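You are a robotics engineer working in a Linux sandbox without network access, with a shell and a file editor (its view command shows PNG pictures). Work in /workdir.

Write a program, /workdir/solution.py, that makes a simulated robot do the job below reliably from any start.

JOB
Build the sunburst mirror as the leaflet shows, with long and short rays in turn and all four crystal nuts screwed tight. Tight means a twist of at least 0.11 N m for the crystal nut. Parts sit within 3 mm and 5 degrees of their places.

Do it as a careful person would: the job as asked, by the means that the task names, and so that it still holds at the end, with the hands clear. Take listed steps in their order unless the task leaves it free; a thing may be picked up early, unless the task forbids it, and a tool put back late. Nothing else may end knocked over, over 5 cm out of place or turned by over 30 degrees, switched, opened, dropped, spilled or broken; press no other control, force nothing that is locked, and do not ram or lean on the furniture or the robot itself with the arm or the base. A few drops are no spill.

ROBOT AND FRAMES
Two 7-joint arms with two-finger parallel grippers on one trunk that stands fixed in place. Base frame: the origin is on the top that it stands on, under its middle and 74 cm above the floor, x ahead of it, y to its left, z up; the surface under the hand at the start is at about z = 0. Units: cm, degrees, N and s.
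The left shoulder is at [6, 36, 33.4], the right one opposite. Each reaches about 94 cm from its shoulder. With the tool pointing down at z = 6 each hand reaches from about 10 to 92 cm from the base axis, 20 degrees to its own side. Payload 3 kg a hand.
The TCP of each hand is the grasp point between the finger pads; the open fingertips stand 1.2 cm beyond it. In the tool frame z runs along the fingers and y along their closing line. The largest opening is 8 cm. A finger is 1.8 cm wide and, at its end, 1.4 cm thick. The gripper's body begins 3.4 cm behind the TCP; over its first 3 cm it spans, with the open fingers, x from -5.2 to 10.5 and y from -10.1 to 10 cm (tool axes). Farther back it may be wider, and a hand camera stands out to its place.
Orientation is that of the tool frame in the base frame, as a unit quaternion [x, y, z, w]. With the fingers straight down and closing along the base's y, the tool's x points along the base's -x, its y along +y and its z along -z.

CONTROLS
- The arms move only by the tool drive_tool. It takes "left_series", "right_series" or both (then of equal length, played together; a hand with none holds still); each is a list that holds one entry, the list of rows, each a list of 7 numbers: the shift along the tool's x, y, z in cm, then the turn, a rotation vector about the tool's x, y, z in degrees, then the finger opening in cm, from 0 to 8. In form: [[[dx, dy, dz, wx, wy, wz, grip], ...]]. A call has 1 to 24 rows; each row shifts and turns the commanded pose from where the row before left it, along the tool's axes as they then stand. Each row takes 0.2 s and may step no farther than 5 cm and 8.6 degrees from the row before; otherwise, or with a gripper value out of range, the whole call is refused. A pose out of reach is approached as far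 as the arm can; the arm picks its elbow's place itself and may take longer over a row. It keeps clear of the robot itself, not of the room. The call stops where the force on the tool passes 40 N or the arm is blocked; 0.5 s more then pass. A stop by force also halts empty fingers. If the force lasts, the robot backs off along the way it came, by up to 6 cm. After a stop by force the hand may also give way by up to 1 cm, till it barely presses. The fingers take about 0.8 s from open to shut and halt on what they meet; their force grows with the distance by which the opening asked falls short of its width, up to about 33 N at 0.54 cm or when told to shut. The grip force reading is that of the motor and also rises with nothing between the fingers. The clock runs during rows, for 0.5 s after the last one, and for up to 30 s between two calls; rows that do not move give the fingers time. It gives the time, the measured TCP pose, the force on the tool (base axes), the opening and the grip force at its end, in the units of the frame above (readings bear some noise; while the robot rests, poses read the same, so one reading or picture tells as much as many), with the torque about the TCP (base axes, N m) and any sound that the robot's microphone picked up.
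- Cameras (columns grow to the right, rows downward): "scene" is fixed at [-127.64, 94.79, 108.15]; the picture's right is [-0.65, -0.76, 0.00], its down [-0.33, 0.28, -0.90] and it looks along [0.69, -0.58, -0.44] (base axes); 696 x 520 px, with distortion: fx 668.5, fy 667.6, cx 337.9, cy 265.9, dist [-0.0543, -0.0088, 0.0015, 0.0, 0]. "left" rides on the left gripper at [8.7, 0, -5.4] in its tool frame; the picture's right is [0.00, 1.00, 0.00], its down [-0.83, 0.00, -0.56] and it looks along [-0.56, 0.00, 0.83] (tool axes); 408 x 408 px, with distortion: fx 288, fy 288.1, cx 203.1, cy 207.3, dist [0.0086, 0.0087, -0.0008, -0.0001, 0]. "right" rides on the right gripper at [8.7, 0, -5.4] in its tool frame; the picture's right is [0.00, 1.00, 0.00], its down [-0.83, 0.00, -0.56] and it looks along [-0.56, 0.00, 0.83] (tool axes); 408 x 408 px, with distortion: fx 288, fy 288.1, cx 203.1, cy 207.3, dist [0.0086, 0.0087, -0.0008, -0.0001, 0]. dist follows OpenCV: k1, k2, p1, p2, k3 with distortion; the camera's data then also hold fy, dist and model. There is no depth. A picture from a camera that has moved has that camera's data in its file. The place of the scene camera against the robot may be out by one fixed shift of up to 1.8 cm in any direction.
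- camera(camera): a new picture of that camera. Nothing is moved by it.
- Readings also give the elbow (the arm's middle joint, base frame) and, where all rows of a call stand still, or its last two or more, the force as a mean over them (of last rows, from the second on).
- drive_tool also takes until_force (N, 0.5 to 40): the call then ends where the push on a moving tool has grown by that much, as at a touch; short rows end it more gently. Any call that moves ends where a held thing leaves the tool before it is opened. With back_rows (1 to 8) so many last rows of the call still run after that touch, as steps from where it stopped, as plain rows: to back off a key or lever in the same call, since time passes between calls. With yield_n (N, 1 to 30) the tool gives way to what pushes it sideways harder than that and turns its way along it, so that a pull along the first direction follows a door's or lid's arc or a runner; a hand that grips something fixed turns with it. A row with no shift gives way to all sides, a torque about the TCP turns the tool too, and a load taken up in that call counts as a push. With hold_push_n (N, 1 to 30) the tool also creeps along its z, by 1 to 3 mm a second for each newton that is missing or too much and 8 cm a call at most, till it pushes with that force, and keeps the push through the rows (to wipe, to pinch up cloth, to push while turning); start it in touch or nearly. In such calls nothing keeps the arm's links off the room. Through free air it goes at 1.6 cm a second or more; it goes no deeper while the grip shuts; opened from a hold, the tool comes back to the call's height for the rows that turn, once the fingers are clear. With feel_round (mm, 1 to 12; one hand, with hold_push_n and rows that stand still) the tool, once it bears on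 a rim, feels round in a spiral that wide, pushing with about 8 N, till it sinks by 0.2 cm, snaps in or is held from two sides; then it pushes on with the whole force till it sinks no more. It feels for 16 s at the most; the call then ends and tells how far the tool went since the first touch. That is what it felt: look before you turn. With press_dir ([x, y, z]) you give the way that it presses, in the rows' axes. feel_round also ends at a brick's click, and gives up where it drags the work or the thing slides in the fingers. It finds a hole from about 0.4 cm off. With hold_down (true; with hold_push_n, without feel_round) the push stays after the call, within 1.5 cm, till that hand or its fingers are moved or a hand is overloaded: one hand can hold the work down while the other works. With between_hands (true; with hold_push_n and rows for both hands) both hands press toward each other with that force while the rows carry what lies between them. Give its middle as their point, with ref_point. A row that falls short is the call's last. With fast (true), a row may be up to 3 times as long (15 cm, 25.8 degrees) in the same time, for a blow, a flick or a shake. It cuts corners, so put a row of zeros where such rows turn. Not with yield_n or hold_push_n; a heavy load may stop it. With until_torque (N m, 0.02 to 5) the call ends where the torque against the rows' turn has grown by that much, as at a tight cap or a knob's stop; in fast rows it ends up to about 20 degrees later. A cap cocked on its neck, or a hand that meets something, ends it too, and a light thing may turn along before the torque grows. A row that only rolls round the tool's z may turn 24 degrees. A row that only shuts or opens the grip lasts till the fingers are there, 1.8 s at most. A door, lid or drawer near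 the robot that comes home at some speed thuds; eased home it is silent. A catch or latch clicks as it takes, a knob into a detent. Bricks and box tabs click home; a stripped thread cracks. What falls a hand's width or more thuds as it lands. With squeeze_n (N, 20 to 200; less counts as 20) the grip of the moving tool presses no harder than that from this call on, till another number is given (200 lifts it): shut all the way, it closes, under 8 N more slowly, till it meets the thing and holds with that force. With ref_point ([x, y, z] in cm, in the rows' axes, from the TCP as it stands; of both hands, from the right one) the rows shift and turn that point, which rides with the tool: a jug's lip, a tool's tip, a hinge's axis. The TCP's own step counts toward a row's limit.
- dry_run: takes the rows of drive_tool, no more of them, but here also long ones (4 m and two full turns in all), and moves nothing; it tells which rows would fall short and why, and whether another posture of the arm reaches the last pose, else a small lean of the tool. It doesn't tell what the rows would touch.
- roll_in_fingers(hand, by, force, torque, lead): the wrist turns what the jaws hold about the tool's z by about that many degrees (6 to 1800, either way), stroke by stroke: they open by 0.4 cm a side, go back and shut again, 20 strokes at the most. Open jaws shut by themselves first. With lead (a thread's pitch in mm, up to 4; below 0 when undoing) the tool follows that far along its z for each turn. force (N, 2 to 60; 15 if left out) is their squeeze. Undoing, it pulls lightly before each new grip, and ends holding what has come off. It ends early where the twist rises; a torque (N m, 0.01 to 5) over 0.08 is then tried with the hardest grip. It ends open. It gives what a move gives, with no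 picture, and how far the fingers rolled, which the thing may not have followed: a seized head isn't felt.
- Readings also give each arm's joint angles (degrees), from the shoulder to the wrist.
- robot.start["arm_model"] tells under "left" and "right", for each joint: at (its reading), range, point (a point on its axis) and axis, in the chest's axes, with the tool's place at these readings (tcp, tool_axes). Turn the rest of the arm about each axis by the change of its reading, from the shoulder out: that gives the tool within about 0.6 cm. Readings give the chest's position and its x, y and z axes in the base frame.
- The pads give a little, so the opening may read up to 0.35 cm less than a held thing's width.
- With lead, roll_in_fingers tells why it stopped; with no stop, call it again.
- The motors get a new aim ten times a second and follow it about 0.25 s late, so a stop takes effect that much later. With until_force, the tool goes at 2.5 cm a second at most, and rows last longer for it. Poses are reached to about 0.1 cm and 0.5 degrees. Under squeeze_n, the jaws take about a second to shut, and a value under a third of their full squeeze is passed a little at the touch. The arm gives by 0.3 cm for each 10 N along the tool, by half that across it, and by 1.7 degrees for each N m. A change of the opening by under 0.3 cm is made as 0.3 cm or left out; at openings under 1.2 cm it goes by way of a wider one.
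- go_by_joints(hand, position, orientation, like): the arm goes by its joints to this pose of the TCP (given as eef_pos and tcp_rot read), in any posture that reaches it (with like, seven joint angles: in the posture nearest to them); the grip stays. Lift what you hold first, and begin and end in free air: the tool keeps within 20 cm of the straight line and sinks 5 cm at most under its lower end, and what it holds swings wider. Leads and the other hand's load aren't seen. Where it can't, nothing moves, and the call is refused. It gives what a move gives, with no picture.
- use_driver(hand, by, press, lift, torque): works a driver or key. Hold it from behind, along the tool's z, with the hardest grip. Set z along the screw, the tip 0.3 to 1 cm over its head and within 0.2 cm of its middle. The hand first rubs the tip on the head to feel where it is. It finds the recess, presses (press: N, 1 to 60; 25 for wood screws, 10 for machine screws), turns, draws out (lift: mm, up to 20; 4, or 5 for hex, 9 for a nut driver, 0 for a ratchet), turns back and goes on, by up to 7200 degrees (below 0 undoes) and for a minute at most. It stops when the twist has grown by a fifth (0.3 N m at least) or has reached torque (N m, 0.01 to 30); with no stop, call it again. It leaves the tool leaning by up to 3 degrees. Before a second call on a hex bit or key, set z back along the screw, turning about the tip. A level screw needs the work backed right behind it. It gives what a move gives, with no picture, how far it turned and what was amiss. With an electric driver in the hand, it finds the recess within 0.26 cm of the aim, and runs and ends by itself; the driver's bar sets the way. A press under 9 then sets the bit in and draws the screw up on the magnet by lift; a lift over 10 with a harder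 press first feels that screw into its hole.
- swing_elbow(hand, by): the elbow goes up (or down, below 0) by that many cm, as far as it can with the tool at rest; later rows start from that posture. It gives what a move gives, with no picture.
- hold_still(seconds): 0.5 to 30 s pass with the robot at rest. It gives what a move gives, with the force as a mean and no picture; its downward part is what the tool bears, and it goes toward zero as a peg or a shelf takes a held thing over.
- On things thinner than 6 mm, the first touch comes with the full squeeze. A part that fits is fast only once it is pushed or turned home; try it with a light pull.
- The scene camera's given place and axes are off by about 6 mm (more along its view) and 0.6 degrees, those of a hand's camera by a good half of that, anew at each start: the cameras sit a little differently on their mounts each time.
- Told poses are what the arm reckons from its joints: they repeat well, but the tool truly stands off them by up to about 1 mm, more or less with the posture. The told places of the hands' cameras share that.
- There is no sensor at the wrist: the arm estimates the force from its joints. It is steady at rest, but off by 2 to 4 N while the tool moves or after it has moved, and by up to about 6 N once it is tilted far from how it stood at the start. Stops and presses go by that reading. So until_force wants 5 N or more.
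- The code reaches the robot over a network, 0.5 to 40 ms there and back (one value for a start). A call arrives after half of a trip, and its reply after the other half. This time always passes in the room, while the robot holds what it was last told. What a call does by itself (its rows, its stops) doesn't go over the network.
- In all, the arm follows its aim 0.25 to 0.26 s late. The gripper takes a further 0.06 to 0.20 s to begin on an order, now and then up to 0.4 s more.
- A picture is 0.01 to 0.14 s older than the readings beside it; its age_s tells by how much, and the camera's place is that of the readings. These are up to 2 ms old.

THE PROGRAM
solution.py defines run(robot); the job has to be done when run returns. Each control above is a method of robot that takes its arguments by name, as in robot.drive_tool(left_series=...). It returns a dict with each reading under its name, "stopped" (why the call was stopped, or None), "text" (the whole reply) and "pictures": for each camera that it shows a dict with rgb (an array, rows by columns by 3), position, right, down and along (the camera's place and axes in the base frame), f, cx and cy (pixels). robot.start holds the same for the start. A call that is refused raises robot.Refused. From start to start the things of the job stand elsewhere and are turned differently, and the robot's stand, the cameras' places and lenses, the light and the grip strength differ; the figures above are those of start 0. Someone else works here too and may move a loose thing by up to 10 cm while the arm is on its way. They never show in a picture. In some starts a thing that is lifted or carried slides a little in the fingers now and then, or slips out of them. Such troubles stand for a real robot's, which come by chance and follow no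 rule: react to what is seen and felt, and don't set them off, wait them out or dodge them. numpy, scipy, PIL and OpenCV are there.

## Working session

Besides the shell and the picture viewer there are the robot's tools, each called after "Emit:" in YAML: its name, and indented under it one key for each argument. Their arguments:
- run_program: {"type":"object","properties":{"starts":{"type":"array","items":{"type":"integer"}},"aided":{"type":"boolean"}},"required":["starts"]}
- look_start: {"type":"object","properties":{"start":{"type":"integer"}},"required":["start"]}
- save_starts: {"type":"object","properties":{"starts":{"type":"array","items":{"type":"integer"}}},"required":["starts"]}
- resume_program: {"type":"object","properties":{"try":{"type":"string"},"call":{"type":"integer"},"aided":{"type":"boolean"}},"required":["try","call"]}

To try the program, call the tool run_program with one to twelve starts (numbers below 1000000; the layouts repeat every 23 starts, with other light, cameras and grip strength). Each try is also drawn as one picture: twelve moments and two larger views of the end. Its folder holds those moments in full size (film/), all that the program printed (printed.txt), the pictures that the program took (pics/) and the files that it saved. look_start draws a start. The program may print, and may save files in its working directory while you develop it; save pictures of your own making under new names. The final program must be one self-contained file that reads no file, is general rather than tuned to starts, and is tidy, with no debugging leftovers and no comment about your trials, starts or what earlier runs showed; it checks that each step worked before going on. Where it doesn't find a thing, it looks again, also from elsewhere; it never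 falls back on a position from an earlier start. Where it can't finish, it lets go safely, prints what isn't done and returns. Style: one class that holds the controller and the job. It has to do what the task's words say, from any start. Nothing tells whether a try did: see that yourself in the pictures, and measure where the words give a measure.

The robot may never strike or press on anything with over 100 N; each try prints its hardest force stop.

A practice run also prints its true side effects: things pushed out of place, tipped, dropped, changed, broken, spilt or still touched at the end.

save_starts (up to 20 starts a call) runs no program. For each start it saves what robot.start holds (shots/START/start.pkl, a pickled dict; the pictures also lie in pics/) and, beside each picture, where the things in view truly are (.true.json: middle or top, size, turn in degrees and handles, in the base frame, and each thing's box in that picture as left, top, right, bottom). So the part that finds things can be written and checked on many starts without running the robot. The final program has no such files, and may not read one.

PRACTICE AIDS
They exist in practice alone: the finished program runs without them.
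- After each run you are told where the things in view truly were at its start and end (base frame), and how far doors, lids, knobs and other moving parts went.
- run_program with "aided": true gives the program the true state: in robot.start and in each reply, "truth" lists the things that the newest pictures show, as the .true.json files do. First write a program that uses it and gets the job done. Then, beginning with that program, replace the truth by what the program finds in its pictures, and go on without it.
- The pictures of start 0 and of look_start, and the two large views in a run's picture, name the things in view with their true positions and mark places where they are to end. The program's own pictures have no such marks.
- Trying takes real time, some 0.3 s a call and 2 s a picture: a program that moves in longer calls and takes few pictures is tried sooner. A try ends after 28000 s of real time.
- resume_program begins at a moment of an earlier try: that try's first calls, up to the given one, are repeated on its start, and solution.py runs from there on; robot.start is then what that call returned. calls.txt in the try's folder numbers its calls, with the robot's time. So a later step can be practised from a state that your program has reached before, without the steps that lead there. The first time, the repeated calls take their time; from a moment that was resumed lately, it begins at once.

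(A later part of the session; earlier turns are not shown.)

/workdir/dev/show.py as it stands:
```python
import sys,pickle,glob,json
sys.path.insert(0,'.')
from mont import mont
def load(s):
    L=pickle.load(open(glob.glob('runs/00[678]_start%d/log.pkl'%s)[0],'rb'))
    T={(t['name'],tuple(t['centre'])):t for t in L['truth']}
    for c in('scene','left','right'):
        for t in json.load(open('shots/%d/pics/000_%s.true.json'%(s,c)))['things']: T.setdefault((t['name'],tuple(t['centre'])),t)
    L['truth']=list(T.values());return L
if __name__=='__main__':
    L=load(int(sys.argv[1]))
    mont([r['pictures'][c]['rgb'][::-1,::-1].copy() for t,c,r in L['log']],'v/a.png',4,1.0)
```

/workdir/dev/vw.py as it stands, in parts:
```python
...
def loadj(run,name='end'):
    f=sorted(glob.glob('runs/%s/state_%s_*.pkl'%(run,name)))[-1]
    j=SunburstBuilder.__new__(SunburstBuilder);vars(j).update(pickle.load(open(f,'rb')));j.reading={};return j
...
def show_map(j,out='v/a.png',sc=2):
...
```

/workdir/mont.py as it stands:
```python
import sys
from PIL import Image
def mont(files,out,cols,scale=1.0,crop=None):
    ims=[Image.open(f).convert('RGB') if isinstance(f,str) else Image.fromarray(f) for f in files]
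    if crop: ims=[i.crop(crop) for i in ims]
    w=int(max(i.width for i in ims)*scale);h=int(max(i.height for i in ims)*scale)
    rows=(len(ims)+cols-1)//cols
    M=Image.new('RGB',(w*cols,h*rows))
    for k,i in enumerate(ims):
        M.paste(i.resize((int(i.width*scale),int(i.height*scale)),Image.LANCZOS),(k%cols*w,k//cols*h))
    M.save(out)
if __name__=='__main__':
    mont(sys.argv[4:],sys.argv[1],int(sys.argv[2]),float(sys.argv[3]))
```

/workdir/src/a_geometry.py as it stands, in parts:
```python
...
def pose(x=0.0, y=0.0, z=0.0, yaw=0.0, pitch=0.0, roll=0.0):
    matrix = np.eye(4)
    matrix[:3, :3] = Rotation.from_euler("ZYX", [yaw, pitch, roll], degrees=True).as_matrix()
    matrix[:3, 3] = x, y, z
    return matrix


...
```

```bash
cd /workdir && cat src/c_vision.py src/d_map.py
```

```text
# -------------------------------------------------------------------- vision

def make_view(picture, hand, opening):
    """A picture with its camera's data, its colour features and a mask of what the fingers leave clear."""
    left, _, right = np.linalg.svd(np.array([picture["right"], picture["down"], picture["along"]], float).T)
    told = pose(*picture["position"])
    told[:3, :3] = left @ right
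    rgb = np.asarray(picture["rgb"], np.float32)
    red, green, blue = np.log(cv2.GaussianBlur(rgb, (0, 0), 1.0) + 4).transpose(2, 0, 1)
    sharp = cv2.GaussianBlur(rgb, (0, 0), 0.7)
    grey = sharp.mean(2, keepdims=True)
    view = SimpleNamespace(told=told, camera=told, hand=hand, opening=opening, size=rgb.shape[:2],
                           focal=np.array([picture["f"], picture.get("fy", picture["f"])]),
                           centre=np.array([picture["cx"], picture["cy"]]),
                           distortion=picture.get("dist", (0, 0, 0, 0, 0)),
                           image=grey + 2 * (sharp - grey),
                           tones=np.dstack([blue - red, green - (red + blue) / 2, green]))
    set_mount(view, np.eye(4))
    return view


def set_mount(view, error):
    view.camera = view.told @ error
    view.clear = ~covered(view, [carry(view.hand, corners) for corners in finger_solids(view.opening)], 4)


def finger_solids(opening):
    half = opening / 2
    tip = box((-1.0, 1.0), (half - 0.1, half + 1.45), (-1.25, 1.0))
    shank = np.vstack([box((-1.0, 1.0), (half + 0.6, half + 1.7), [0.6]),
                       box((-1.3, 1.3), (half + 0.6, half + 3.3), [3.6])])
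    return [corners * [1, side, 1] for corners in (tip, shank) for side in (1, -1)]


def project(view, points):
    seen = (np.asarray(points) - view.camera[:3, 3]) @ view.camera[:3, :3]
    depth = np.maximum(seen[..., 2], 1e-3)
    x, y = np.clip(seen[..., 0] / depth, -3, 3), np.clip(seen[..., 1] / depth, -3, 3)
    k1, k2, p1, p2, k3 = view.distortion
    square = np.minimum(x * x + y * y, 1.5)
    gain = 1 + square * (k1 + square * (k2 + square * k3))
    return np.stack([x * gain + 2 * p1 * x * y + p2 * (square + 2 * x * x),
                     y * gain + p1 * (square + 2 * y * y) + 2 * p2 * x * y], -1) * view.focal + view.centre


def sample(image, pixels, outside=0.0):
    """Interpolated values of an image at an array of pixel positions."""
    flat = np.float32(pixels).reshape(-1, 2)
    padded = np.vstack([flat, np.zeros((1000 - len(flat) % 1000, 2), np.float32)]).reshape(-1, 1000, 2)
    values = cv2.remap(np.float32(image), padded, None, cv2.INTER_LINEAR, borderValue=(outside,) * 4)
    return values.reshape(-1, *image.shape[2:])[:len(flat)].reshape(np.shape(pixels)[:-1] + image.shape[2:])


def covered(view, bodies, margin=0):
    """Mask of the pixels on which convex bodies lie."""
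    mask = np.zeros(view.size, np.uint8)
    for corners in bodies:
        cv2.fillConvexPoly(mask, cv2.convexHull(np.int32(project(view, corners).round())), 1)
    return cv2.dilate(mask, cv2.getStructuringElement(cv2.MORPH_ELLIPSE, (2 * margin + 1,) * 2)) > 0


def placed_solids(parts):
    return [carry(part.pose, corners) for part in parts for corners in solids(part.kind)]


def table_tone(views):
    """The commonest colour in pictures that look down on the table."""
    tones = np.vstack([view.tones[::3, ::3][view.clear[::3, ::3]] for view in views])
    tones = tones[tones[:, 0] > np.percentile(tones[:, 0], 95) - 0.1]
    return np.median(tones, 0)


def ramp(values, zero, one):
    return np.clip((values - zero) / (one - zero), 0, 1)


def classify(view, tone):
    """Give a view maps, from 0 to 1, of the colours that matter, as they differ from the table's."""
    blueness, greenness, light = (view.tones - np.float32(tone)).transpose(2, 0, 1)
    blue = ramp(blueness, 0.1, 0.22)
    solid = np.maximum.reduce([ramp(blueness, -0.075, -0.135), blue, ramp(abs(greenness), 0.05, 0.1)])
    if (solid < 0.2).mean() > 0.05:
        light = light - np.median(light[solid < 0.2])
    pink = ramp(greenness, -0.17, -0.27)
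    warm = ramp(blueness, -0.3, -0.45) * (1 - pink)
    grey = solid * (1 - warm) * (1 - pink) * (1 - blue)
    view.maps = dict(table=1 - solid, solid=solid, blue=blue, pink=pink, warm=warm, grey=grey,
                     dark=grey * ramp(light, -0.1, -0.35))


def colour_at(view, colour, points, hidden=None):
    """Values of a colour map at points in space; NaN where they can't be seen."""
    visible = view.clear if hidden is None else view.clear & ~hidden
    return sample(np.where(visible, view.maps[colour], np.nan), project(view, points), np.nan)


def share(values, axis=-1):
    """Mean of the values that were seen; 0 where fewer than half were."""
    seen = np.isfinite(values)
    return np.where(seen.mean(axis) >= 0.5, np.nansum(values, axis) / np.maximum(seen.sum(axis), 1), 0)


def ground_grid(view, z, cell, reach=36.0):
    """Points of a level grid around the spot that the camera looks at."""
    eye, along = view.camera[:3, 3], view.camera[:3, 2]
    middle = eye + along * (z - eye[2]) / along[2]
    steps = np.arange(-1, 1, cell / min(reach, 1.1 * eye[2] + 4)) * min(reach, 1.1 * eye[2] + 4)
    return np.stack(np.broadcast_arrays(middle[0] + steps[:, None], middle[1] + steps[None], z), -1)


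def ring_share(values, inner, outer, cell):
    """For each cell of a grid, the mean over a ring around it, where half of the ring was seen."""
    steps = np.arange(-int(outer / cell) - 1, int(outer / cell) + 2) * cell
    radius = np.hypot(steps[:, None], steps[None])
    kernel = np.float32((radius >= inner) & (radius <= outer))
    kernel /= kernel.sum()
    seen = cv2.filter2D(np.float32(np.isfinite(values)), -1, kernel, borderType=cv2.BORDER_CONSTANT)
    total = cv2.filter2D(np.nan_to_num(values), -1, kernel, borderType=cv2.BORDER_CONSTANT)
    return np.where(seen > 0.5, total / np.maximum(seen, 0.5), 0)


def peaks(score, least, apart):
    """Indices of the local maxima of a grid, best first."""
    score, found = score.copy(), []
    while score.max() > least and len(found) < 30:
        row, column = np.unravel_index(score.argmax(), score.shape)
        found.append((row, column))
        score[max(0, row - apart):row + apart + 1, max(0, column - apart):column + apart + 1] = -np.inf
    return found


# Round parts are told by the colours of rings around their middle: (colour,
# inner radius, outer radius, least share). Each list begins with the height.
RING_PATTERNS = {
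    "disc": (0.5, ("dark", 7.8, 9.8, 0.45), ("table", 10.8, 12.0, 0.35), ("solid", 0, 9.8, 0.75),
             ("warm", 2.5, 6.2, 0.25)),
    "mirror": (0.7, ("warm", 4.0, 5.1, 0.7), ("table", 5.9, 6.8, 0.55), ("solid", 0, 3.3, 0.55)),
    "bezel": (0.8, ("warm", 5.0, 6.9, 0.3), ("solid", 5.0, 6.9, 0.8), ("table", 0, 3.7, 0.7),
              ("table", 7.9, 8.8, 0.5)),
    "nut": (2.1, ("solid", 0, 0.85, 0.7), ("grey", 0, 0.85, 0.3), ("table", 1.45, 2.0, 0.55)),
}


def find_round(view, kind, hidden=None):
    """Rough poses of round parts of one kind."""
    z, *pattern = RING_PATTERNS[kind]
    cell = 0.125 if kind == "nut" else 0.2
    grid = ground_grid(view, z, cell)
    score, good = 0, True
    for colour, inner, outer, least in pattern:
        part = ring_share(colour_at(view, colour, grid, hidden), inner, outer, cell)
        score, good = score + part, good & (part > least)
    return [pose(*grid[index][:2]) for index in peaks(score * good, 0.1, int(pattern[0][2] * 2 / cell))]


def find_rays(view, kind):
    """Rough poses of rays: a gem of the right colour, with a bar of the right length leading from it."""
    cell, gem = 0.125, GEM_AT[kind]
    grid = ground_grid(view, 0.7, cell)
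    colour = colour_at(view, GEM_COLOUR[kind], grid)
    score = ring_share(colour, 0, 0.75, cell) - ring_share(colour, 1.2, 1.7, cell)
    along = np.linspace(RAY_START + 0.3, gem - 1.2, 24)
    bar = box(along, (-0.15, 0.15), [0.7]) - [gem, 0, 0]
    flanks = np.vstack([box(along, (-1.5, 1.5), [0.6]), box([RAY_START - 1.0], np.linspace(-0.5, 0.5, 12), [0.6])])
    yaws = np.arange(0, 360, 1.5)
    turns = Rotation.from_euler("z", yaws[:, None], degrees=True).as_matrix().transpose(0, 2, 1)
    found = []
    for index in peaks(score, 0.35, 10):
        middle = grid[index] * [1, 1, 0]
        inside = colour_at(view, "warm" if kind == "long ray" else "grey", middle + bar @ turns)
        filled = share(colour_at(view, "solid", middle + bar @ turns))
        beside = share(colour_at(view, "solid", middle + (flanks - [gem, 0, 0]) @ turns))
        fit = ndimage.uniform_filter1d(filled + 0.5 * share(inside) - 0.5 * beside, 5, mode="wrap")
        best = fit.argmax()
        if filled[best] > 0.6 and share(inside)[best] > 0.35 and beside[best] < 0.45:
            found.append(pose(*middle[:2], 0, yaws[best]) @ pose(x=-gem))
    return found


def edge_profiles(view, edges, place, steps, hidden):
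    """Strength of the picture's edges across a model's edges: (usable, pixels, normals, strengths)."""
    points = carry(place, edges[:, :3])
    pixels = project(view, points)
    tangents = project(view, points + 0.01 * edges[:, 3:] @ place[:3, :3].T) - pixels
    normals = tangents[:, ::-1] * [1, -1] / np.maximum(np.linalg.norm(tangents, axis=1, keepdims=True), 1e-9)
    visible = view.clear if hidden is None else view.clear & ~hidden
    usable = (sample(visible, pixels) > 0.99) & (abs(pixels - np.array(view.size)[::-1] / 2).max(1) < view.size[0] / 2 - 6)
    line = pixels[:, None] + normals[:, None] * steps[:, None]
    change = sample(view.image, line + 0.7 * normals[:, None]) - sample(view.image, line - 0.7 * normals[:, None])
    return usable, pixels, normals, np.linalg.norm(change, axis=-1)


def eye_in(view, place):
    return np.linalg.solve(place, view.camera[:, 3])[:3]


def best_match(view, kind, places, hidden=None):
    """Of several poses of a part, the one whose edges show best."""
    scores = []
    for place in places:
        usable, _, _, strength = edge_profiles(view, edges_of(kind, eye_in(view, place)), place,
                                               np.array([-1.0, 0.0, 1.0]), hidden)
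        scores.append(np.minimum(strength.max(1), 30)[usable].sum() / (usable.sum() + 5))
    return places[int(np.argmax(scores))]


def match_edges(view, edges, place, reach, hidden):
    """Pair a model's edge points with edges in a picture: (count in view, points, pixels, normals)."""
    steps = np.arange(-reach - 0.5, reach + 0.75, 0.5)
    usable, pixels, normals, strength = edge_profiles(view, edges, place, steps, hidden)
    before, here, after = strength[:, :-2], strength[:, 1:-1], strength[:, 2:]
    merit = np.where((here >= before) & (here > after) & (here > 5),
                     np.sqrt(here) * (1 - 0.5 * (steps[1:-1] / (reach + 0.5)) ** 2), 0)
    index = np.arange(len(edges)), merit.argmax(1)
    shift = steps[index[1] + 1] + 0.25 * (before - after)[index] / np.minimum((before - 2 * here + after)[index], -1e-6)
    found = usable & (merit[index] > 0)
    return usable.sum(), edges[found, :3], (pixels + normals * shift[:, None])[found], normals[found]


def fit_edges(views, kind, start, spread, reaches=(6, 4, 2.5, 2), hiding=(), riders=(), mount=None):
    """Fit a part's edges to pictures.

    spread says how far the pose may be off along and about the part's own axes. hiding lists bodies that
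    may stand in front of it. riders are things that sit on the part, as (kind, seats, hiding). If the camera's
    mount error is given, that is fitted as well. The result holds the pose, the mount error, the count of
    edge points in view and the share of them that were found.
    """
    spread = np.r_[spread, [0.5] * 3 + [0.7] * 3] if mount is not None else np.array(spread, float)
    change = np.zeros(6) if mount is None else np.r_[np.zeros(6), offset(np.eye(4), mount)]
    layers = [(view, name, seats, covered(view, bodies, 2)) for view in views
              for name, seats, bodies in [(kind, [np.eye(4)], hiding), *riders] if seats]

    def settle(values):
        if mount is not None:
            for view in views:
                view.camera = view.told @ nudge(values[6:])
        return start @ nudge(values)

    def misses(values):
        place = settle(values)
        return np.concatenate([((project(view, carry(place, points)) - targets) * normals).sum(1)
                               for view, _, points, targets, normals in matches])

    for reach in reaches:
        place, matches = settle(change), []
        for view, name, seats, hidden in layers:
            edges = np.vstack([moved(edges_of(name, eye_in(view, place @ seat)), seat) for seat in seats])
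            matches.append((view, *match_edges(view, edges, place, reach, hidden)))
        for _ in range(4):
            miss = misses(change)
            slopes = np.stack([(misses(change + step) - miss) * 1e3 for step in np.eye(len(change)) * 1e-3], 1)
            scale = max(0.5, reach / 4)
            weight = 1 / (1 + (miss / scale) ** 2) / (3 * scale) ** 2
            change -= np.linalg.solve(slopes.T @ (slopes * weight[:, None]) + np.diag(spread ** -2.0),
                                      slopes.T @ (miss * weight) + change * spread ** -2.0)
    count = sum(match[1] for match in matches)
    return SimpleNamespace(pose=settle(change), count=count, quality=(abs(misses(change)) < 1.2).sum() / max(count, 10),
                           mount=None if mount is None else nudge(change[6:]))


ON_TABLE = (1.0, 1.0, 0.01, 0.01, 0.01, 8.0)
TURN_PERIOD = {"disc": 30, "bezel": 90, "nut": 45}


def orient_bezel(view, place):
    """The turn of the bezel at which its holes show, with plain metal instead of crystals on both sides."""
    roughness = np.minimum(np.hypot(*np.gradient(view.image, axis=(0, 1))).sum(2), 25)
    roughness[~view.clear] = np.nan
    rim, plain = ring(BEZEL_HOLE, BEZEL_FLOOR, 12), box((-0.35, 0, 0.35), (-0.85, -0.65, 0.65, 0.85), [BEZEL_FLOOR])
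    turns, scores = [place @ pose(yaw=angle) for angle in np.arange(0, 90, 1.5)], []
    for turned in turns:
        holes = np.array([carry(turned @ stud_at(angle), np.vstack([rim, plain])) for angle in STUD_ANGLES])
        values = sample(roughness, project(view, holes), np.nan)
        scores.append(np.sum(share(values[:, :len(rim)]) - 1.5 * share(values[:, len(rim):])))
    return turns[np.argmax(scores)]


def fit_rough(view, kind, place, hiding=()):
    """Sharpen the rough pose of a part that lies on the table."""
    if kind in TURN_PERIOD:
        reach = 0.35 * view.focal[0] / np.linalg.norm(eye_in(view, place))
        place = fit_edges([view], kind, place, (1, 1, 0.01, 0.01, 0.01, 0.01), (reach + 1, 3), hiding).pose
        if kind == "bezel":
            place = orient_bezel(view, place)
        else:
            turns = [place @ pose(yaw=angle) for angle in np.linspace(0, TURN_PERIOD[kind], 15, endpoint=False)]
            place = best_match(view, kind, turns, covered(view, hiding, 2))
    elif kind in GEM_AT:
        place = fit_edges([view], kind, place, (0.05, 1, 0.01, 0.01, 0.01, 8), (6, 3), hiding).pose
        shifts = [place @ pose(x=shift) for shift in np.arange(-0.72, 0.73, 0.08)]
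        place = best_match(view, kind, shifts, covered(view, hiding, 2))
    return fit_edges([view], kind, place, ON_TABLE, (3, 2, 2), hiding)


def calibrate(views, place, mount):
    """Fit the camera's mount error and the disc's pose to pictures of the bare disc, taking in one at a time."""
    for count in range(1, len(views) + 1):
        fit = fit_edges(views[:count], "disc", levelled(place), ON_TABLE, (10, 7, 5, 3, 2, 2), mount=mount)
        place, mount = fit.pose, fit.mount
    return fit


def presence(view, part, others=()):
    """How well a part's shape stands out from the table: 1 at best; None where the view can't tell."""
    bodies = placed_solids([part])
    pixels = project(view, np.vstack(bodies))
    scale = view.focal[0] / np.linalg.norm(eye_in(view, part.pose))
    inside = covered(view, bodies)
    around = covered(view, bodies, round(0.8 * scale) + 1) & ~covered(view, bodies, round(0.2 * scale) + 1)
    if part.kind == "bezel":
        hole = covered(view, [carry(part.pose, ring(BEZEL_INNER - 0.2, 0.3))])
        inside &= ~hole
        around |= hole & covered(view, [carry(part.pose, ring(WALL_INNER - 0.2, WALL_TOP))])
    visible = view.clear & ~covered(view, placed_solids(others), 2)
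    framed = ((pixels > 2) & (pixels < np.array(view.size)[::-1] - 2)).all(1).mean()
    if framed < 0.75 or (inside & visible).sum() < 0.7 * inside.sum() or (around & visible).sum() < 20:
        return None
    return view.maps["solid"][inside & visible].mean() - view.maps["solid"][around & visible].mean()


def find_parts(views, kind, others=()):
    """Parts of one kind that lie on the table and agree with all the views, best first."""
    sightings = []
    hiding = placed_solids(others)
    for view in views:
        rough = find_rays(view, kind) if kind in GEM_AT else find_round(view, kind, covered(view, hiding, 1))
        for place in rough:
            if (presence(view, SimpleNamespace(kind=kind, pose=place), others) or 0) > 0.4:
                fit = fit_rough(view, kind, place, hiding)
                part = SimpleNamespace(kind=kind, pose=levelled(fit.pose), quality=fit.quality)
                part.score = presence(view, part, others) or 0
                sightings.append(part)
    found = []
    for part in sorted(sightings, key=lambda part: -part.quality - part.score):
        if part.quality > 0.5 and all(distance(part.pose, other.pose) > 1.4 for other in found):
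            scores = [score for score in (presence(view, part, others) for view in views) if score is not None]
            part.score = np.mean(scores) if scores else 0
            if part.score > 0.45:
                found.append(part)
    return sorted(found, key=lambda part: -part.quality - part.score)


def orient_bare_disc(views, place):
    """Of the twelve turns that fit the disc's slots, the one that also fits its studs."""
    turns = [place @ pose(yaw=angle) for angle in range(0, 360, 30)]
    return max(turns, key=lambda turned: sum(stud_feet(view, turned) for view in views))


def stud_feet(view, place):
    """How little of the wedges' brass shows where the studs should stand."""
    feet = carry(place, ring(STUD_CIRCLE, WEDGE_TOP + 0.2, 4, phase=STUD_ANGLES[0]))
    return np.median(sample(view.tones[..., 0], project(view, feet)))


def orient_disc(view, place, fitted):
    """Sharpen a rough pose of the disc. Its rays give the turn; of equal turns, the least is taken."""
    rays = [part for part in fitted if part.kind in GEM_AT]
    if not rays:
        return orient_bare_disc([view], levelled(fit_rough(view, "disc", place).pose))
    middle = [carry(place, prism(((WALL_OUTER + 0.5, 0), (WALL_OUTER + 0.5, STUD_TOP))))]
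    place = fit_edges([view], "disc", place, (1, 1, 0.01, 0.01, 0.01, 0.01), (8, 5, 3), middle).pose
    scores = {}
    for angle in range(-180, 180):
        turned = place @ pose(yaw=angle)
        gems = [share(colour_at(view, GEM_COLOUR[ray.kind],
                                carry(turned @ ray.seat, ring(0.65, 0.8, 8, x=GEM_AT[ray.kind])))) for ray in rays]
        scores[angle] = np.mean(gems) - abs(angle) / 600 + (stud_feet(view, turned) if len(rays) == len(fitted) else 0)
    return levelled(place @ pose(yaw=max(scores, key=scores.get)))


# ---------------------------------------------------------------- the height map

CELL, TALL = 0.25, 99.0
MAP_CORNER, MAP_SHAPE = np.array([-25.0, -130.0]), (460, 1040)


def map_points(z=0.0):
    rows, columns = np.indices(MAP_SHAPE)
    return np.stack([MAP_CORNER[0] + rows * CELL, MAP_CORNER[1] + columns * CELL, np.full(MAP_SHAPE, z)], -1)


def map_cells(points):
    cells = np.clip(np.round((np.asarray(points)[..., :2] - MAP_CORNER) / CELL), 0, np.array(MAP_SHAPE) - 1)
    return cells[..., 0].astype(int), cells[..., 1].astype(int)


def carve_heights(views, parts):
    """Upper bounds on the height of everything but the parts: space is free where the table shows through it."""
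    masks = []
    for view in views:
        free = ((view.maps["table"] > 0.3) | covered(view, placed_solids(parts), 6)) & view.clear
        free = cv2.medianBlur(np.uint8(free), 5)
        _, labels, stats, _ = cv2.connectedComponentsWithStats(free)
        masks.append((free > 0) & (stats[labels, cv2.CC_STAT_AREA] > 2500))
    heights = np.full(MAP_SHAPE, TALL)
    for z in (0, 1, 2, 3, 4, 5, 6, 8, 10, 12, 14, 17, 20):
        unknown = heights == TALL
        points = map_points(z)[unknown]
        free = np.any([sample(mask, project(view, points)) > 0.9 for view, mask in zip(views, masks)], 0)
        heights[unknown] = np.where(free, z, TALL)
    heights = cv2.morphologyEx(heights, cv2.MORPH_OPEN, np.ones((3, 3), np.uint8))
    for leaflet in find_leaflets(heights):
        heights = lean_leaflet(heights, leaflet)
    return heights


def with_robot(heights, own_base, other_base):
    """Draw in the robot's mast, which looks like the table, and the bases of its arms."""
    x, y, _ = map_points().transpose(2, 0, 1)
    own, other = (np.hypot(x - base[0, 3], y - base[1, 3]) for base in (own_base, other_base))
    heights = np.where((own < 11) & (x > own_base[0, 3] - 2), np.minimum(heights, 2), heights)
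    heights[own < 8.25] = 14
    heights[np.hypot(np.maximum(x, 0), y) < 5.5] = 10
    heights[(own < 6) | (other < 9) | (np.hypot(np.maximum(x + 2, 0), y) < 3)] = TALL
    return heights


def find_leaflets(heights):
    """Poses of the middles of the leaflets' feet: straight edges of their width with bare table before them."""
    taken, half = np.float32(heights > 0), LEAFLET_WIDTH / 2
    span = np.linspace(1 - half, half - 1, 21)
    behind, before = box((0.8, 2.0, 5.0), span, [0]), box((-0.8, -1.6), span, [0])
    beside = box((1.0, 2.0), (-half - 0.8, half + 0.8), [0])
    border = map_points()[cv2.morphologyEx(taken, cv2.MORPH_GRADIENT, np.ones((2, 2))) > 0]
    border = border[(border[:, 0] > 30) & (border[:, 0] < 65)]
    candidates = []
    for yaw in range(-30, 31, 2):
        inside, ahead, aside = (taken[map_cells(border[:, None] + carry(pose(yaw=yaw), points))].mean(1)
                                for points in (behind, before, beside))
        score = inside - ahead - 0.05 * aside
        candidates += [(score[index], yaw, border[index]) for index in np.flatnonzero(score > 0.88)]
    leaflets = []
    for _, yaw, middle in sorted(candidates, key=lambda candidate: -candidate[0]):
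        foot = pose(*middle, yaw)
        if all(distance(foot, other) > half for other in leaflets):
            edge = carry(np.linalg.inv(foot), border)
            edge = edge[(abs(edge[:, 0]) < 1.2) & (abs(edge[:, 1]) < half - 3)]
            slope, depth = np.polyfit(edge[:, 1], edge[:, 0], 1)
            leaflets.append(foot @ pose(x=depth - CELL / 2, yaw=-np.degrees(slope)))
    return leaflets


def lean_leaflet(heights, leaflet):
    """A leaflet leans back, which leaves room above its foot that no view from the front can prove."""
    depth, side, _ = carry(np.linalg.inv(leaflet), map_points()).transpose(2, 0, 1)
    sheet = (depth > -1) & (depth < 22) & (abs(side) < LEAFLET_WIDTH / 2 + 2) & (heights > 0)
    return np.where(sheet, np.clip(depth * LEAFLET_SLOPE + 0.8, 0, LEAFLET_TOP), heights)


def with_parts(heights, parts):
    heights = heights.copy()
    for corners in placed_solids(parts):
        rows, columns = map_cells(corners)
        window = heights[rows.min():rows.max() + 1, columns.min():columns.max() + 1]
        mask = cv2.fillConvexPoly(np.zeros(window.shape, np.uint8), cv2.convexHull(
            np.int32(np.stack([columns - columns.min(), rows - rows.min()], 1))), 1) > 0
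        window[mask] = np.maximum(window[mask], corners[:, 2].max())
    return heights


def grown(heights, margin):
    size = 2 * round(margin / CELL) + 1
    return cv2.dilate(heights, cv2.getStructuringElement(cv2.MORPH_ELLIPSE, (size, size)))


def room_around(taken):
    """For each cell of the map, the distance to the nearest one that is taken."""
    return cv2.distanceTransform(np.uint8(~taken), cv2.DIST_L2, 5) * CELL
```

```bash
cd /workdir && cat build.py dev/wrap.py dev/m5.py dev/p1.py; cat dev/sim.py; cat ed.py lg.sh
```

```text
import sys,glob,base64,zlib
s=''.join(open(f).read() for f in sorted(glob.glob('src/[a-z]_*.py')))
if len(sys.argv)>1:
    s+='\n\nimport base64,zlib\nRESUME=%s\n'%('zlib.decompress(base64.b64decode(%r))'%base64.b64encode(zlib.compress(open(sys.argv[2],'rb').read())) if len(sys.argv)>2 else None)
    s+="TRACED='survey search find_disc calibrate_close hover_over pick park draw_out slide_disc choose_spot put_in line_up add travel check_seated screw_on turn_over inspect measure_held sink'.split()\n"
    s+=open('dev/wrap.py').read()+open('dev/%s.py'%sys.argv[1]).read()
open('solution.py','w').write(s);compile(s,'solution.py','exec')


# ================= development wrapper =================
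import pickle, time, traceback, os
np.set_printoptions(precision=2, suppress=True, linewidth=200)
LOG = open('dev.log', 'w'); VIEWS = []; JOB = [None]; DEPTH = [0]
def say(*a):
    j = JOB[0]
    print('%6.1f' % j.reading['time'], '  ' * DEPTH[0] + ' '.join(str(x) for x in a), file=LOG, flush=True)
def P(T): return '(%.2f,%.2f,%.2f y%.1f t%.1f)' % (*T[:3, 3], yaw_of(T), tilt_of(T))
def S(x):
    if isinstance(x, np.ndarray) and x.shape == (4, 4): return P(x)
    if isinstance(x, SimpleNamespace): return '%s%s' % (x.kind, P(x.pose)) if hasattr(x, 'kind') else 'v%s' % getattr(x, 'number', '?')
    if isinstance(x, np.ndarray) and x.size > 20: return 'arr'
    if isinstance(x, (list, tuple)): return '[' + ' '.join(map(S, x[:8])) + ']'
    return str(x)
def trace(name):
    f = getattr(SunburstBuilder, name)
    def g(self, *a, **k):
        say(name, *map(S, a)); DEPTH[0] += 1; t = time.process_time()
        try: r = f(self, *a, **k)
        finally: DEPTH[0] -= 1
        t = time.process_time() - t
        if r is not None and r is not True or t > 9: say('<' + name, S(r), 'cpu%.0f' % t)
        return r
    setattr(SunburstBuilder, name, g)
for n in TRACED:
    if hasattr(SunburstBuilder, n): trace(n)
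_call = SunburstBuilder.call
def call(self, control, **k):
    _call(self, control, **k); r = self.reading; s = self.side; JOB[0].calls += 1
    note = r['stopped'] or ''
    if control not in ('drive_tool', 'go_by_joints', 'hold_still', 'swing_elbow') or 'out of reach' in r['text'] or k.get('feel_round'):
        note += ' | ' + ' '.join(l for l in r['text'].split('\n') if not l.startswith(('left_', 'right_', 'chest', 'head', 'time', 'right joints', 'left joints')))
    say('.%d %s' % (JOB[0].calls, control[:5]), len(k[s + '_series'][0]) if control == 'drive_tool' else '', P(self.hand), 'w%.2f' % self.width, 'F', r[s + '_force'], 'T', r[s + '_wrist_torque'][2], 'q', np.round(r[s + '_joint angles']).astype(int)[[1, 2, 3, 6]], note)
SunburstBuilder.call = call
_look = SunburstBuilder.look
def look(self):
    v = _look(self); v.number = len(VIEWS); JOB[0].calls += 1
    VIEWS.append(dict(pic=PIC[0]['pictures'][self.side], hand=v.hand, opening=v.opening, mount=self.mount, tone=self.tone, fits=[], truth=PIC[0].get('truth'), time=self.reading['time'],
                      held=self.held and SimpleNamespace(**vars(self.held)), disc=self.disc and self.disc.pose, fitted=[SimpleNamespace(**vars(p)) for p in self.fitted], loose=[SimpleNamespace(**vars(p)) for p in self.loose]))
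    say('look v%d' % v.number, )
    return v
SunburstBuilder.look = look
_fit = fit_edges
def fit_edges(views, kind, start, *a, **k):
    f = _fit(views, kind, start, *a, **k); who = sys._getframe(1).f_code.co_name
    if who not in ('fit_rough', 'calibrate') or sys._getframe(2).f_code.co_name in ('<genexpr>', 'calibrate_close') and (who == 'calibrate' or a[0] is ON_TABLE):
        say('fit', kind, 'q%.2f n%d' % (f.quality, f.count), 'd', offset(start, f.pose), P(f.pose), '' if f.mount is None else offset(np.eye(4), f.mount))
        for v in views: VIEWS[v.number]['fits'].append((kind, f.pose, f.quality, who))
    return f
import sys
PIC = [None]
def checkpoint(job, name):
    state = {k: v for k, v in vars(job).items() if k not in ('robot', 'reading')}
    pickle.dump(state, open('state_%s_%d.pkl' % (name, job.calls), 'wb')); say('CHECKPOINT', name, job.calls)
def run(robot):
    class Proxy:
        def __getattr__(s, n): return getattr(robot, n)
        def camera(s, **k): PIC[0] = robot.camera(**k); return PIC[0]
    job = SunburstBuilder.__new__(SunburstBuilder)
    if RESUME:
        vars(job).update(pickle.loads(RESUME)); job.robot = Proxy(); job.reading = robot.start
    else:
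        job.__init__(Proxy()); job.calls = 0
    JOB[0] = job
    try: main(job)
    except Exception:
        say(traceback.format_exc()); print(traceback.format_exc().strip().split('\n')[-1][:120])
    finally:
        print('t', job.reading['time'], 'fitted', len(job.fitted), 'cpu %.0f' % time.process_time())
        pickle.dump(VIEWS, open('views.pkl', 'wb'))
        if job.ground is not None: checkpoint(job, 'end')
def main(j):
    j.choose_arm();j.survey();j.calibrate_close();checkpoint(j,'survey');j.place_disc();j.calibrate_close();checkpoint(j,'placed')
    for kind,count in KIT.items():
        for _ in range(count): j.add(kind)
        checkpoint(j,kind.split()[0])
def main(j):
    out=[]
    j.side='right'
    for s in j.arms:
        j.side=s;j.move(raised(j.hand, max(0, 32 - j.hand[2, 3])))
    for s in j.arms:
        j.side=s;j.jump(from_polar(j.arm, 34, 0, 45, 0, 25))
    j.side='left';j.jump(from_polar(j.arm, 32, 0, 62, 0, 25));j.side='right'
    def probe(tag,path):
        rows=[];last=j.hand
        for p in path:
            rows.append([*map(float,offset(last@HAND_TO_TOOL,p@HAND_TO_TOOL)),2.4]);last=p
        try: r=j.robot.dry_run(right_series=[rows]);t=r['text']
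        except Exception as e: t='EXC '+str(e);r={}
        out.append((tag,path,t,{k:v for k,v in r.items() if k not in('text','pictures')}))
    j.jump(from_polar(j.arm,40,45,12,0,0))
    for x in (6,9,12,15):
        for y in (-14,-8,-2,6,14):
            for yaw,pitch in ((90,0),(90,25),(45,0),(135,0)):
                probe(('mast',x,y,yaw,pitch),[pose(x+14,y,8,yaw,pitch),pose(x,y,8,yaw,pitch),pose(x,y,1.35,yaw,pitch)])
    for x,y in ((22,28),(26,28),(20,20),(16,20),(12,20),(26,36),(30,36),(19,34)):
        for yaw in (75,165):
            probe(('other',x,y,yaw),[pose(x+14,y-10,8,yaw),pose(x,y,8,yaw),pose(x,y,1.35,yaw)])
    j.jump(from_polar(j.arm,40,0,12,0,0))
    for r in (12,14,16,18,21,24):
        for pitch in (0,15,30,42):
            for yaw in (0,45,90,180):
                T=lambda r,z:from_polar(j.arm,r,0,z,0,pitch)@pose(yaw=yaw)
                probe(('base',r,pitch,yaw),[from_polar(j.arm,40,0,12,0,0)@pose(yaw=yaw*.5),T(36,8),T(r,6),T(r,2.5)])
    pickle.dump(out,open('probe.pkl','wb'))
    print(out[0][2]);print(out[0][3].keys())
"""kinematic test of the planner on the surveyed maps, with random moves of parts"""
exec(open('dev/off.py').read())
import traceback,collections
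class Fake:
    def __init__(s,st): s.start=st
    def dry_run(s,**k): return dict(text='every row is in reach')
class Sim(SunburstBuilder):
    def sethand(j,T):
        j.reading=dict(j.reading,stopped=None);j.reading[j.side+'_eef_pos']=T[:3,3];j.reading[j.side+'_tcp_rot']=Rotation.from_matrix((T@HAND_TO_TOOL)[:3,:3]).as_quat()
        q=solve_joints(j.arm,T)
        if q is not None: j.reading[j.side+'_joint angles']=q
        else: j.ev['noik']+=1
    def call(j,c,**k):
        if c=='drive_tool':
            T=j.hand@HAND_TO_TOOL
            for r in k[j.side+'_series'][0]: T=T@nudge(r[:6])
            j.sethand(T@HAND_TO_TOOL);j.reading[j.side+'_width']=max(j.opening,j.w if j.opening==0 else 0)
            if j.held: j.top=max(j.top,j.hand[2,3])
    def look(j): return None
    def track(j,v,p): return True
    def track_disc(j,v): return True
    def measure_held(j,v): return True
    def is_seated(j,*a): return True
    def screw_on(j,s): return True
    def find_disc(j): assert j.look_down_on(j.disc.pose,22) is None
    def relocate(j,p): j.ev['drag']+=1
    def pick(j,p):
        if j.rng.uniform()<j.pm and not hasattr(p,'moved'):
            p.moved=1;H=j.obstacles([p])
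            for _ in range(50):
                T=pose(*carry(pose(yaw=j.rng.uniform(0,360)),[j.rng.uniform(4,10),0,0]))@p.pose
                if not grown(H,.5)[map_cells(carry(T,underside(p.kind)))].any(): p.pose=T;j.ev['moved']+=1;break
        j.w=HELD_WIDTH[p.kind];j.last=p;return super().pick(p)
    def park(j,*a): j.ev['park']+=1;return super().park(*a)
    def clear_away(j,*a): j.ev['clear']+=1;return super().clear_away(*a)
    def slide_disc(j): j.w=.45;j.ev['slide']+=1;super().slide_disc();j.disc.pose=pose(*j.spot[:2,3],0,yaw_of(j.disc.pose))
    def follow(j,path):
        if j.held:
            z=max(p[2,3] for p in path)
            if z>12: j.ev['high']+=1
        return super().follow(path)
def make(s,seed=0,pm=0):
    H,parts,hand=pickle.load(open(f'v/map{s}.pkl','rb'));st=pickle.load(open(f'shots/{s}/start.pkl','rb'))
    j=Sim(Fake(st));j.side=hand;j.ev=collections.Counter();j.rng=np.random.default_rng(seed*100+s);j.pm=pm;j.w=0;j.top=0
    P=map_points();H=H.copy();H[(np.hypot(P[...,0]+2,P[...,1])<10.6)&(P[...,0]>-7)]=0
    j.ground=with_robot(H,j.arm.base,j.arms['left' if hand=='right' else 'right'].base)
    j.disc=[p for p in parts if p.kind=='disc'][0];j.loose=[p for p in parts if p.kind!='disc']
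    j.sethand(from_polar(j.arm,36,0,31,0,27));return j
if __name__=='__main__':
  seed,pm=int(sys.argv[1]),float(sys.argv[2])
  for s in map(int,sys.argv[3:]):
    j=make(s,seed,pm);t=time.time();msg='ok'
    try:
        j.place_disc()
        for k,n in KIT.items():
            for _ in range(n): j.add(k)
    except RuntimeError as e: msg=str(e)+' '+str(polar(j.arm,j.last.pose)[:4].round())+str(j.last.pose[:2,3].round())
    print(s,j.side[0],len(j.fitted),'spot',polar(j.arm,j.disc.pose)[:2].round(),dict(j.ev),'%.0fs'%(time.time()-t),msg,flush=True)
"""tiny editing helper"""
import re
def rep(f,a,b,n=1):
    f='src/'+{'a':'a_geometry','b':'b_kit','c':'c_vision','d':'d_map','e':'e_arm','f':'f_job'}[f]+'.py';s=open(f).read()
    assert s.count(a)>=1 and (n==0 or s.count(a)==n),(s.count(a),a[:60]);open(f,'w').write(s.replace(a,b))
def fn(f,name,new):
    """replace a function or method by new text"""
    f='src/'+{'a':'a_geometry','b':'b_kit','c':'c_vision','d':'d_map','e':'e_arm','f':'f_job'}[f]+'.py';s=open(f).read()
    m=re.search(r'^( *)def %s\(.*?(?=^\1[^ \n]|^[^ \n]|\Z)'%name,s,re.S|re.M);assert m,name
    old=m.group(0);tail=old[len(old.rstrip('\n')):]
    open(f,'w').write(s[:m.start()]+(new.strip('\n')+tail if new.strip() else '')+s[m.end():])
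#!/bin/bash
# lg.sh run from to [pattern to drop]
awk -v a=$2 -v b=$3 '$1>=a && $1<=b' runs/$1*/dev.log | grep -v -E "^ *[0-9.]+ +(${4:-NOTHING})" | sed -E 's/ cam \[.*//; s/ +/ /g; s/-0\. /0 /g; s/ 0\. / 0 /g' | cut -c1-${5:-170}
```

```bash
cd /workdir && cat dev/vw.py; ls runs | tail -30; ls v | head -50
```

```text
exec(open('dev/off.py').read())
def loadv(run):
    import glob
    d=glob.glob('runs/'+run+'*')[0] if not os.path.isdir('runs/'+run) else 'runs/'+run
    return pickle.load(open(d+'/views.pkl','rb'))
import os
def mk(d):
    v=make_view(d['pic'],d['hand'],d['opening']);set_mount(v,d['mount']);classify(v,d['tone'] if d['tone'] is not None else table_tone([v]));v.rgb=np.asarray(d['pic']['rgb']);v.d=d
    return v
if __name__=='__main__':
    V=loadv(sys.argv[1]);ims=[];raw='raw' in sys.argv;sc=2
    idx=[int(a) for a in sys.argv[2:] if a.lstrip('-').isdigit()]
    for i in idx:
        v=mk(V[i]);im=draw(v,[] if raw else [(k,P) for k,P,q,w in V[i]['fits']],sc,not raw)
        cv2.putText(im,'v%d'%i,(8,24),0,.8,(255,0,0),2);ims.append(im)
    n=len(ims);mont(ims,'v/a.png',2 if n<=4 else 3 if n<=9 else 4,1 if n<=2 else .75 if n<=4 else .6 if n<=9 else .45)
def loadj(run,name='end'):
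    f=sorted(glob.glob('runs/%s/state_%s_*.pkl'%(run,name)))[-1]
    j=SunburstBuilder.__new__(SunburstBuilder);vars(j).update(pickle.load(open(f,'rb')));j.reading={};return j
def sethand(j,T):
    j.reading=dict(j.reading);j.reading[j.side+'_eef_pos']=T[:3,3];j.reading[j.side+'_tcp_rot']=Rotation.from_matrix((T@HAND_TO_TOOL)[:3,:3]).as_quat()
    j.reading[j.side+'_joint angles']=solve_joints(j.arm,T);j.reading[j.side+'_width']=2.4
def P(T): return '(%.2f,%.2f,%.2f y%.1f t%.1f)' % (*T[:3, 3], yaw_of(T), tilt_of(T))
def show_map(j,out='v/a.png',sc=2):
    H=with_parts(j.ground,j.loose+j.assembly())
    im=cv2.applyColorMap(np.uint8(np.clip(np.sqrt(H)*45,0,255)),cv2.COLORMAP_TURBO)[...,::-1].copy();im[H==0]=255;im[H>=TALL]=60
    im[(H>0)&(j.ground==0)]=(200,0,200)
    if j.spot is not None:
        r,c=map_cells(j.spot[:3,3]);cv2.circle(im,(int(c),int(r)),int(WORK_ROOM/CELL),(0,160,0),1)
    r,c=map_cells(j.arm.base[:3,3]);cv2.circle(im,(int(c),int(r)),4,(255,0,0),-1)
    im=im[60:420,max(0,c-300):c+300][::-1,::-1].copy()
    if out: mont([im],out,1,sc)
    return im
007_start7
007_start8
007_start9
008_start12
008_start13
008_start14
008_start15
008_start17
008_start18
008_start19
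008_start20
008_start21
008_start22
009_start0
009_start4
010_start0
010_start4
011_start0
011_start4
012_start0
013_start0
014_start1
014_start12
014_start15
014_start17
014_start20
014_start21
014_start4
014_start8
015_start0
a.png
b.png
cal0.pkl
cal1.pkl
cal10.pkl
cal11.pkl
cal12.pkl
cal13.pkl
cal14.pkl
cal15.pkl
cal16.pkl
cal17.pkl
cal18.pkl
cal19.pkl
cal2.pkl
cal20.pkl
cal21.pkl
cal22.pkl
cal3.pkl
cal4.pkl
cal5.pkl
cal6.pkl
cal7.pkl
cal8.pkl
cal9.pkl
lay.png
m.png
map0.pkl
map1.pkl
map10.pkl
map11.pkl
map12.pkl
map13.pkl
map14.pkl
map15.pkl
map16.pkl
map17.pkl
map18.pkl
map19.pkl
map2.pkl
map20.pkl
map21.pkl
map22.pkl
map3.pkl
map4.pkl
map5.pkl
map6.pkl
map7.pkl
map8.pkl
map9.pkl
```

```bash
cd /workdir && export OMP_NUM_THREADS=1 OPENBLAS_NUM_THREADS=1 && cat dev/off.py | head -30; ls runs/014_start17 runs/014_start21 runs/014_start20; cat > /tmp/a.py <<'E'
__name__='x'
exec(open('dev/vw.py').read())
ims=[]
for r in ('014_start17','014_start21'):
    j=loadj(r,'survey');print(r,[(p.kind,p.pose[:2,3].round(1).tolist()) for p in j.loose if p.kind=='nut'])
    ims.append(show_map(j,None))
mont(ims,'v/a.png',1,1.6)
E
python /tmp/a.py
```

```text
"""offline helpers"""
import sys,pickle,glob,time
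sys.path.insert(0,'dev');sys.path.insert(0,'.')
from show import load
from mont import mont
for f in sorted(glob.glob('src/[a-y]_*.py')): exec(compile(open(f).read(),f,'exec'),globals())
np.set_printoptions(precision=2,suppress=True,linewidth=160)
def hand_of(reply,h):
    T=pose(*reply[h+'_eef_pos']);T[:3,:3]=Rotation.from_quat(reply[h+'_tcp_rot']).as_matrix();return T@HAND_TO_TOOL
def survey_views(s):
    L=load(s);d=pickle.load(open(f'shots/{s}/start.pkl','rb'));out=[]
    for t,c,r in L['log']:
        v0=make_view(d['pictures'][c],np.eye(4),8);M=np.linalg.solve(v0.told,hand_of(d,c))
        v=make_view(r['pictures'][c],np.eye(4),8);v.hand=v.told@M;set_mount(v,np.eye(4));v.tag=t;v.cam=c;v.rgb=r['pictures'][c]['rgb'];out.append(v)
    return L,out
NAMES={'long gold ray':'long ray','short silver ray':'short ray','gold-rimmed mirror':'mirror','copper bezel':'bezel','crystal nut':'nut','backing disc':'disc'}
def true_parts(T):
    out=[]
    for t in T:
        if t['name'] in NAMES:
            k=NAMES[t['name']];P=pose(*t['centre'][:2],0,t['yaw'])
            if k in GEM_AT: P=P@pose(x=-(GEM_AT[k]+.78+RAY_START)/2)
            out.append(SimpleNamespace(kind=k,pose=P))
    return out
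def draw(v,items,sc=2,mask=True):
    im=cv2.resize(v.rgb,None,fx=sc,fy=sc,interpolation=cv2.INTER_CUBIC)
    if mask:
        for c in cv2.findContours(np.uint8(~v.clear),cv2.RETR_LIST,cv2.CHAIN_APPROX_NONE)[0]: cv2.polylines(im,[c*sc],True,(255,255,0),1)
    for k,P in items:
        for u in project(v,carry(P,edges_of(k,eye_in(v,P))[:,:3])): cv2.circle(im,tuple(np.round((u+.5)*sc-.5).astype(int).tolist()),1 if sc>1 else 0,(0,255,0),-1)
runs/014_start17:
calls.txt
dev.log
film
film.png
pics
printed.txt
solution.py
state_end_448.pkl
state_survey_54.pkl
views.pkl

runs/014_start20:
calls.txt
dev.log
film
film.png
pics
printed.txt
solution.py
state_end_114.pkl
state_survey_54.pkl
views.pkl

runs/014_start21:
calls.txt
dev.log
film
film.png
pics
printed.txt
solution.py
state_end_217.pkl
state_placed_151.pkl
state_survey_54.pkl
views.pkl
014_start17 [('nut', [15.5, -20.0]), ('nut', [10.6, -20.1]), ('nut', [14.6, -9.9]), ('nut', [17.4, -15.5])]
014_start21 [('nut', [11.1, -24.2]), ('nut', [11.0, -16.2]), ('nut', [21.4, -13.4]), ('nut', [19.8, -22.6])]
```

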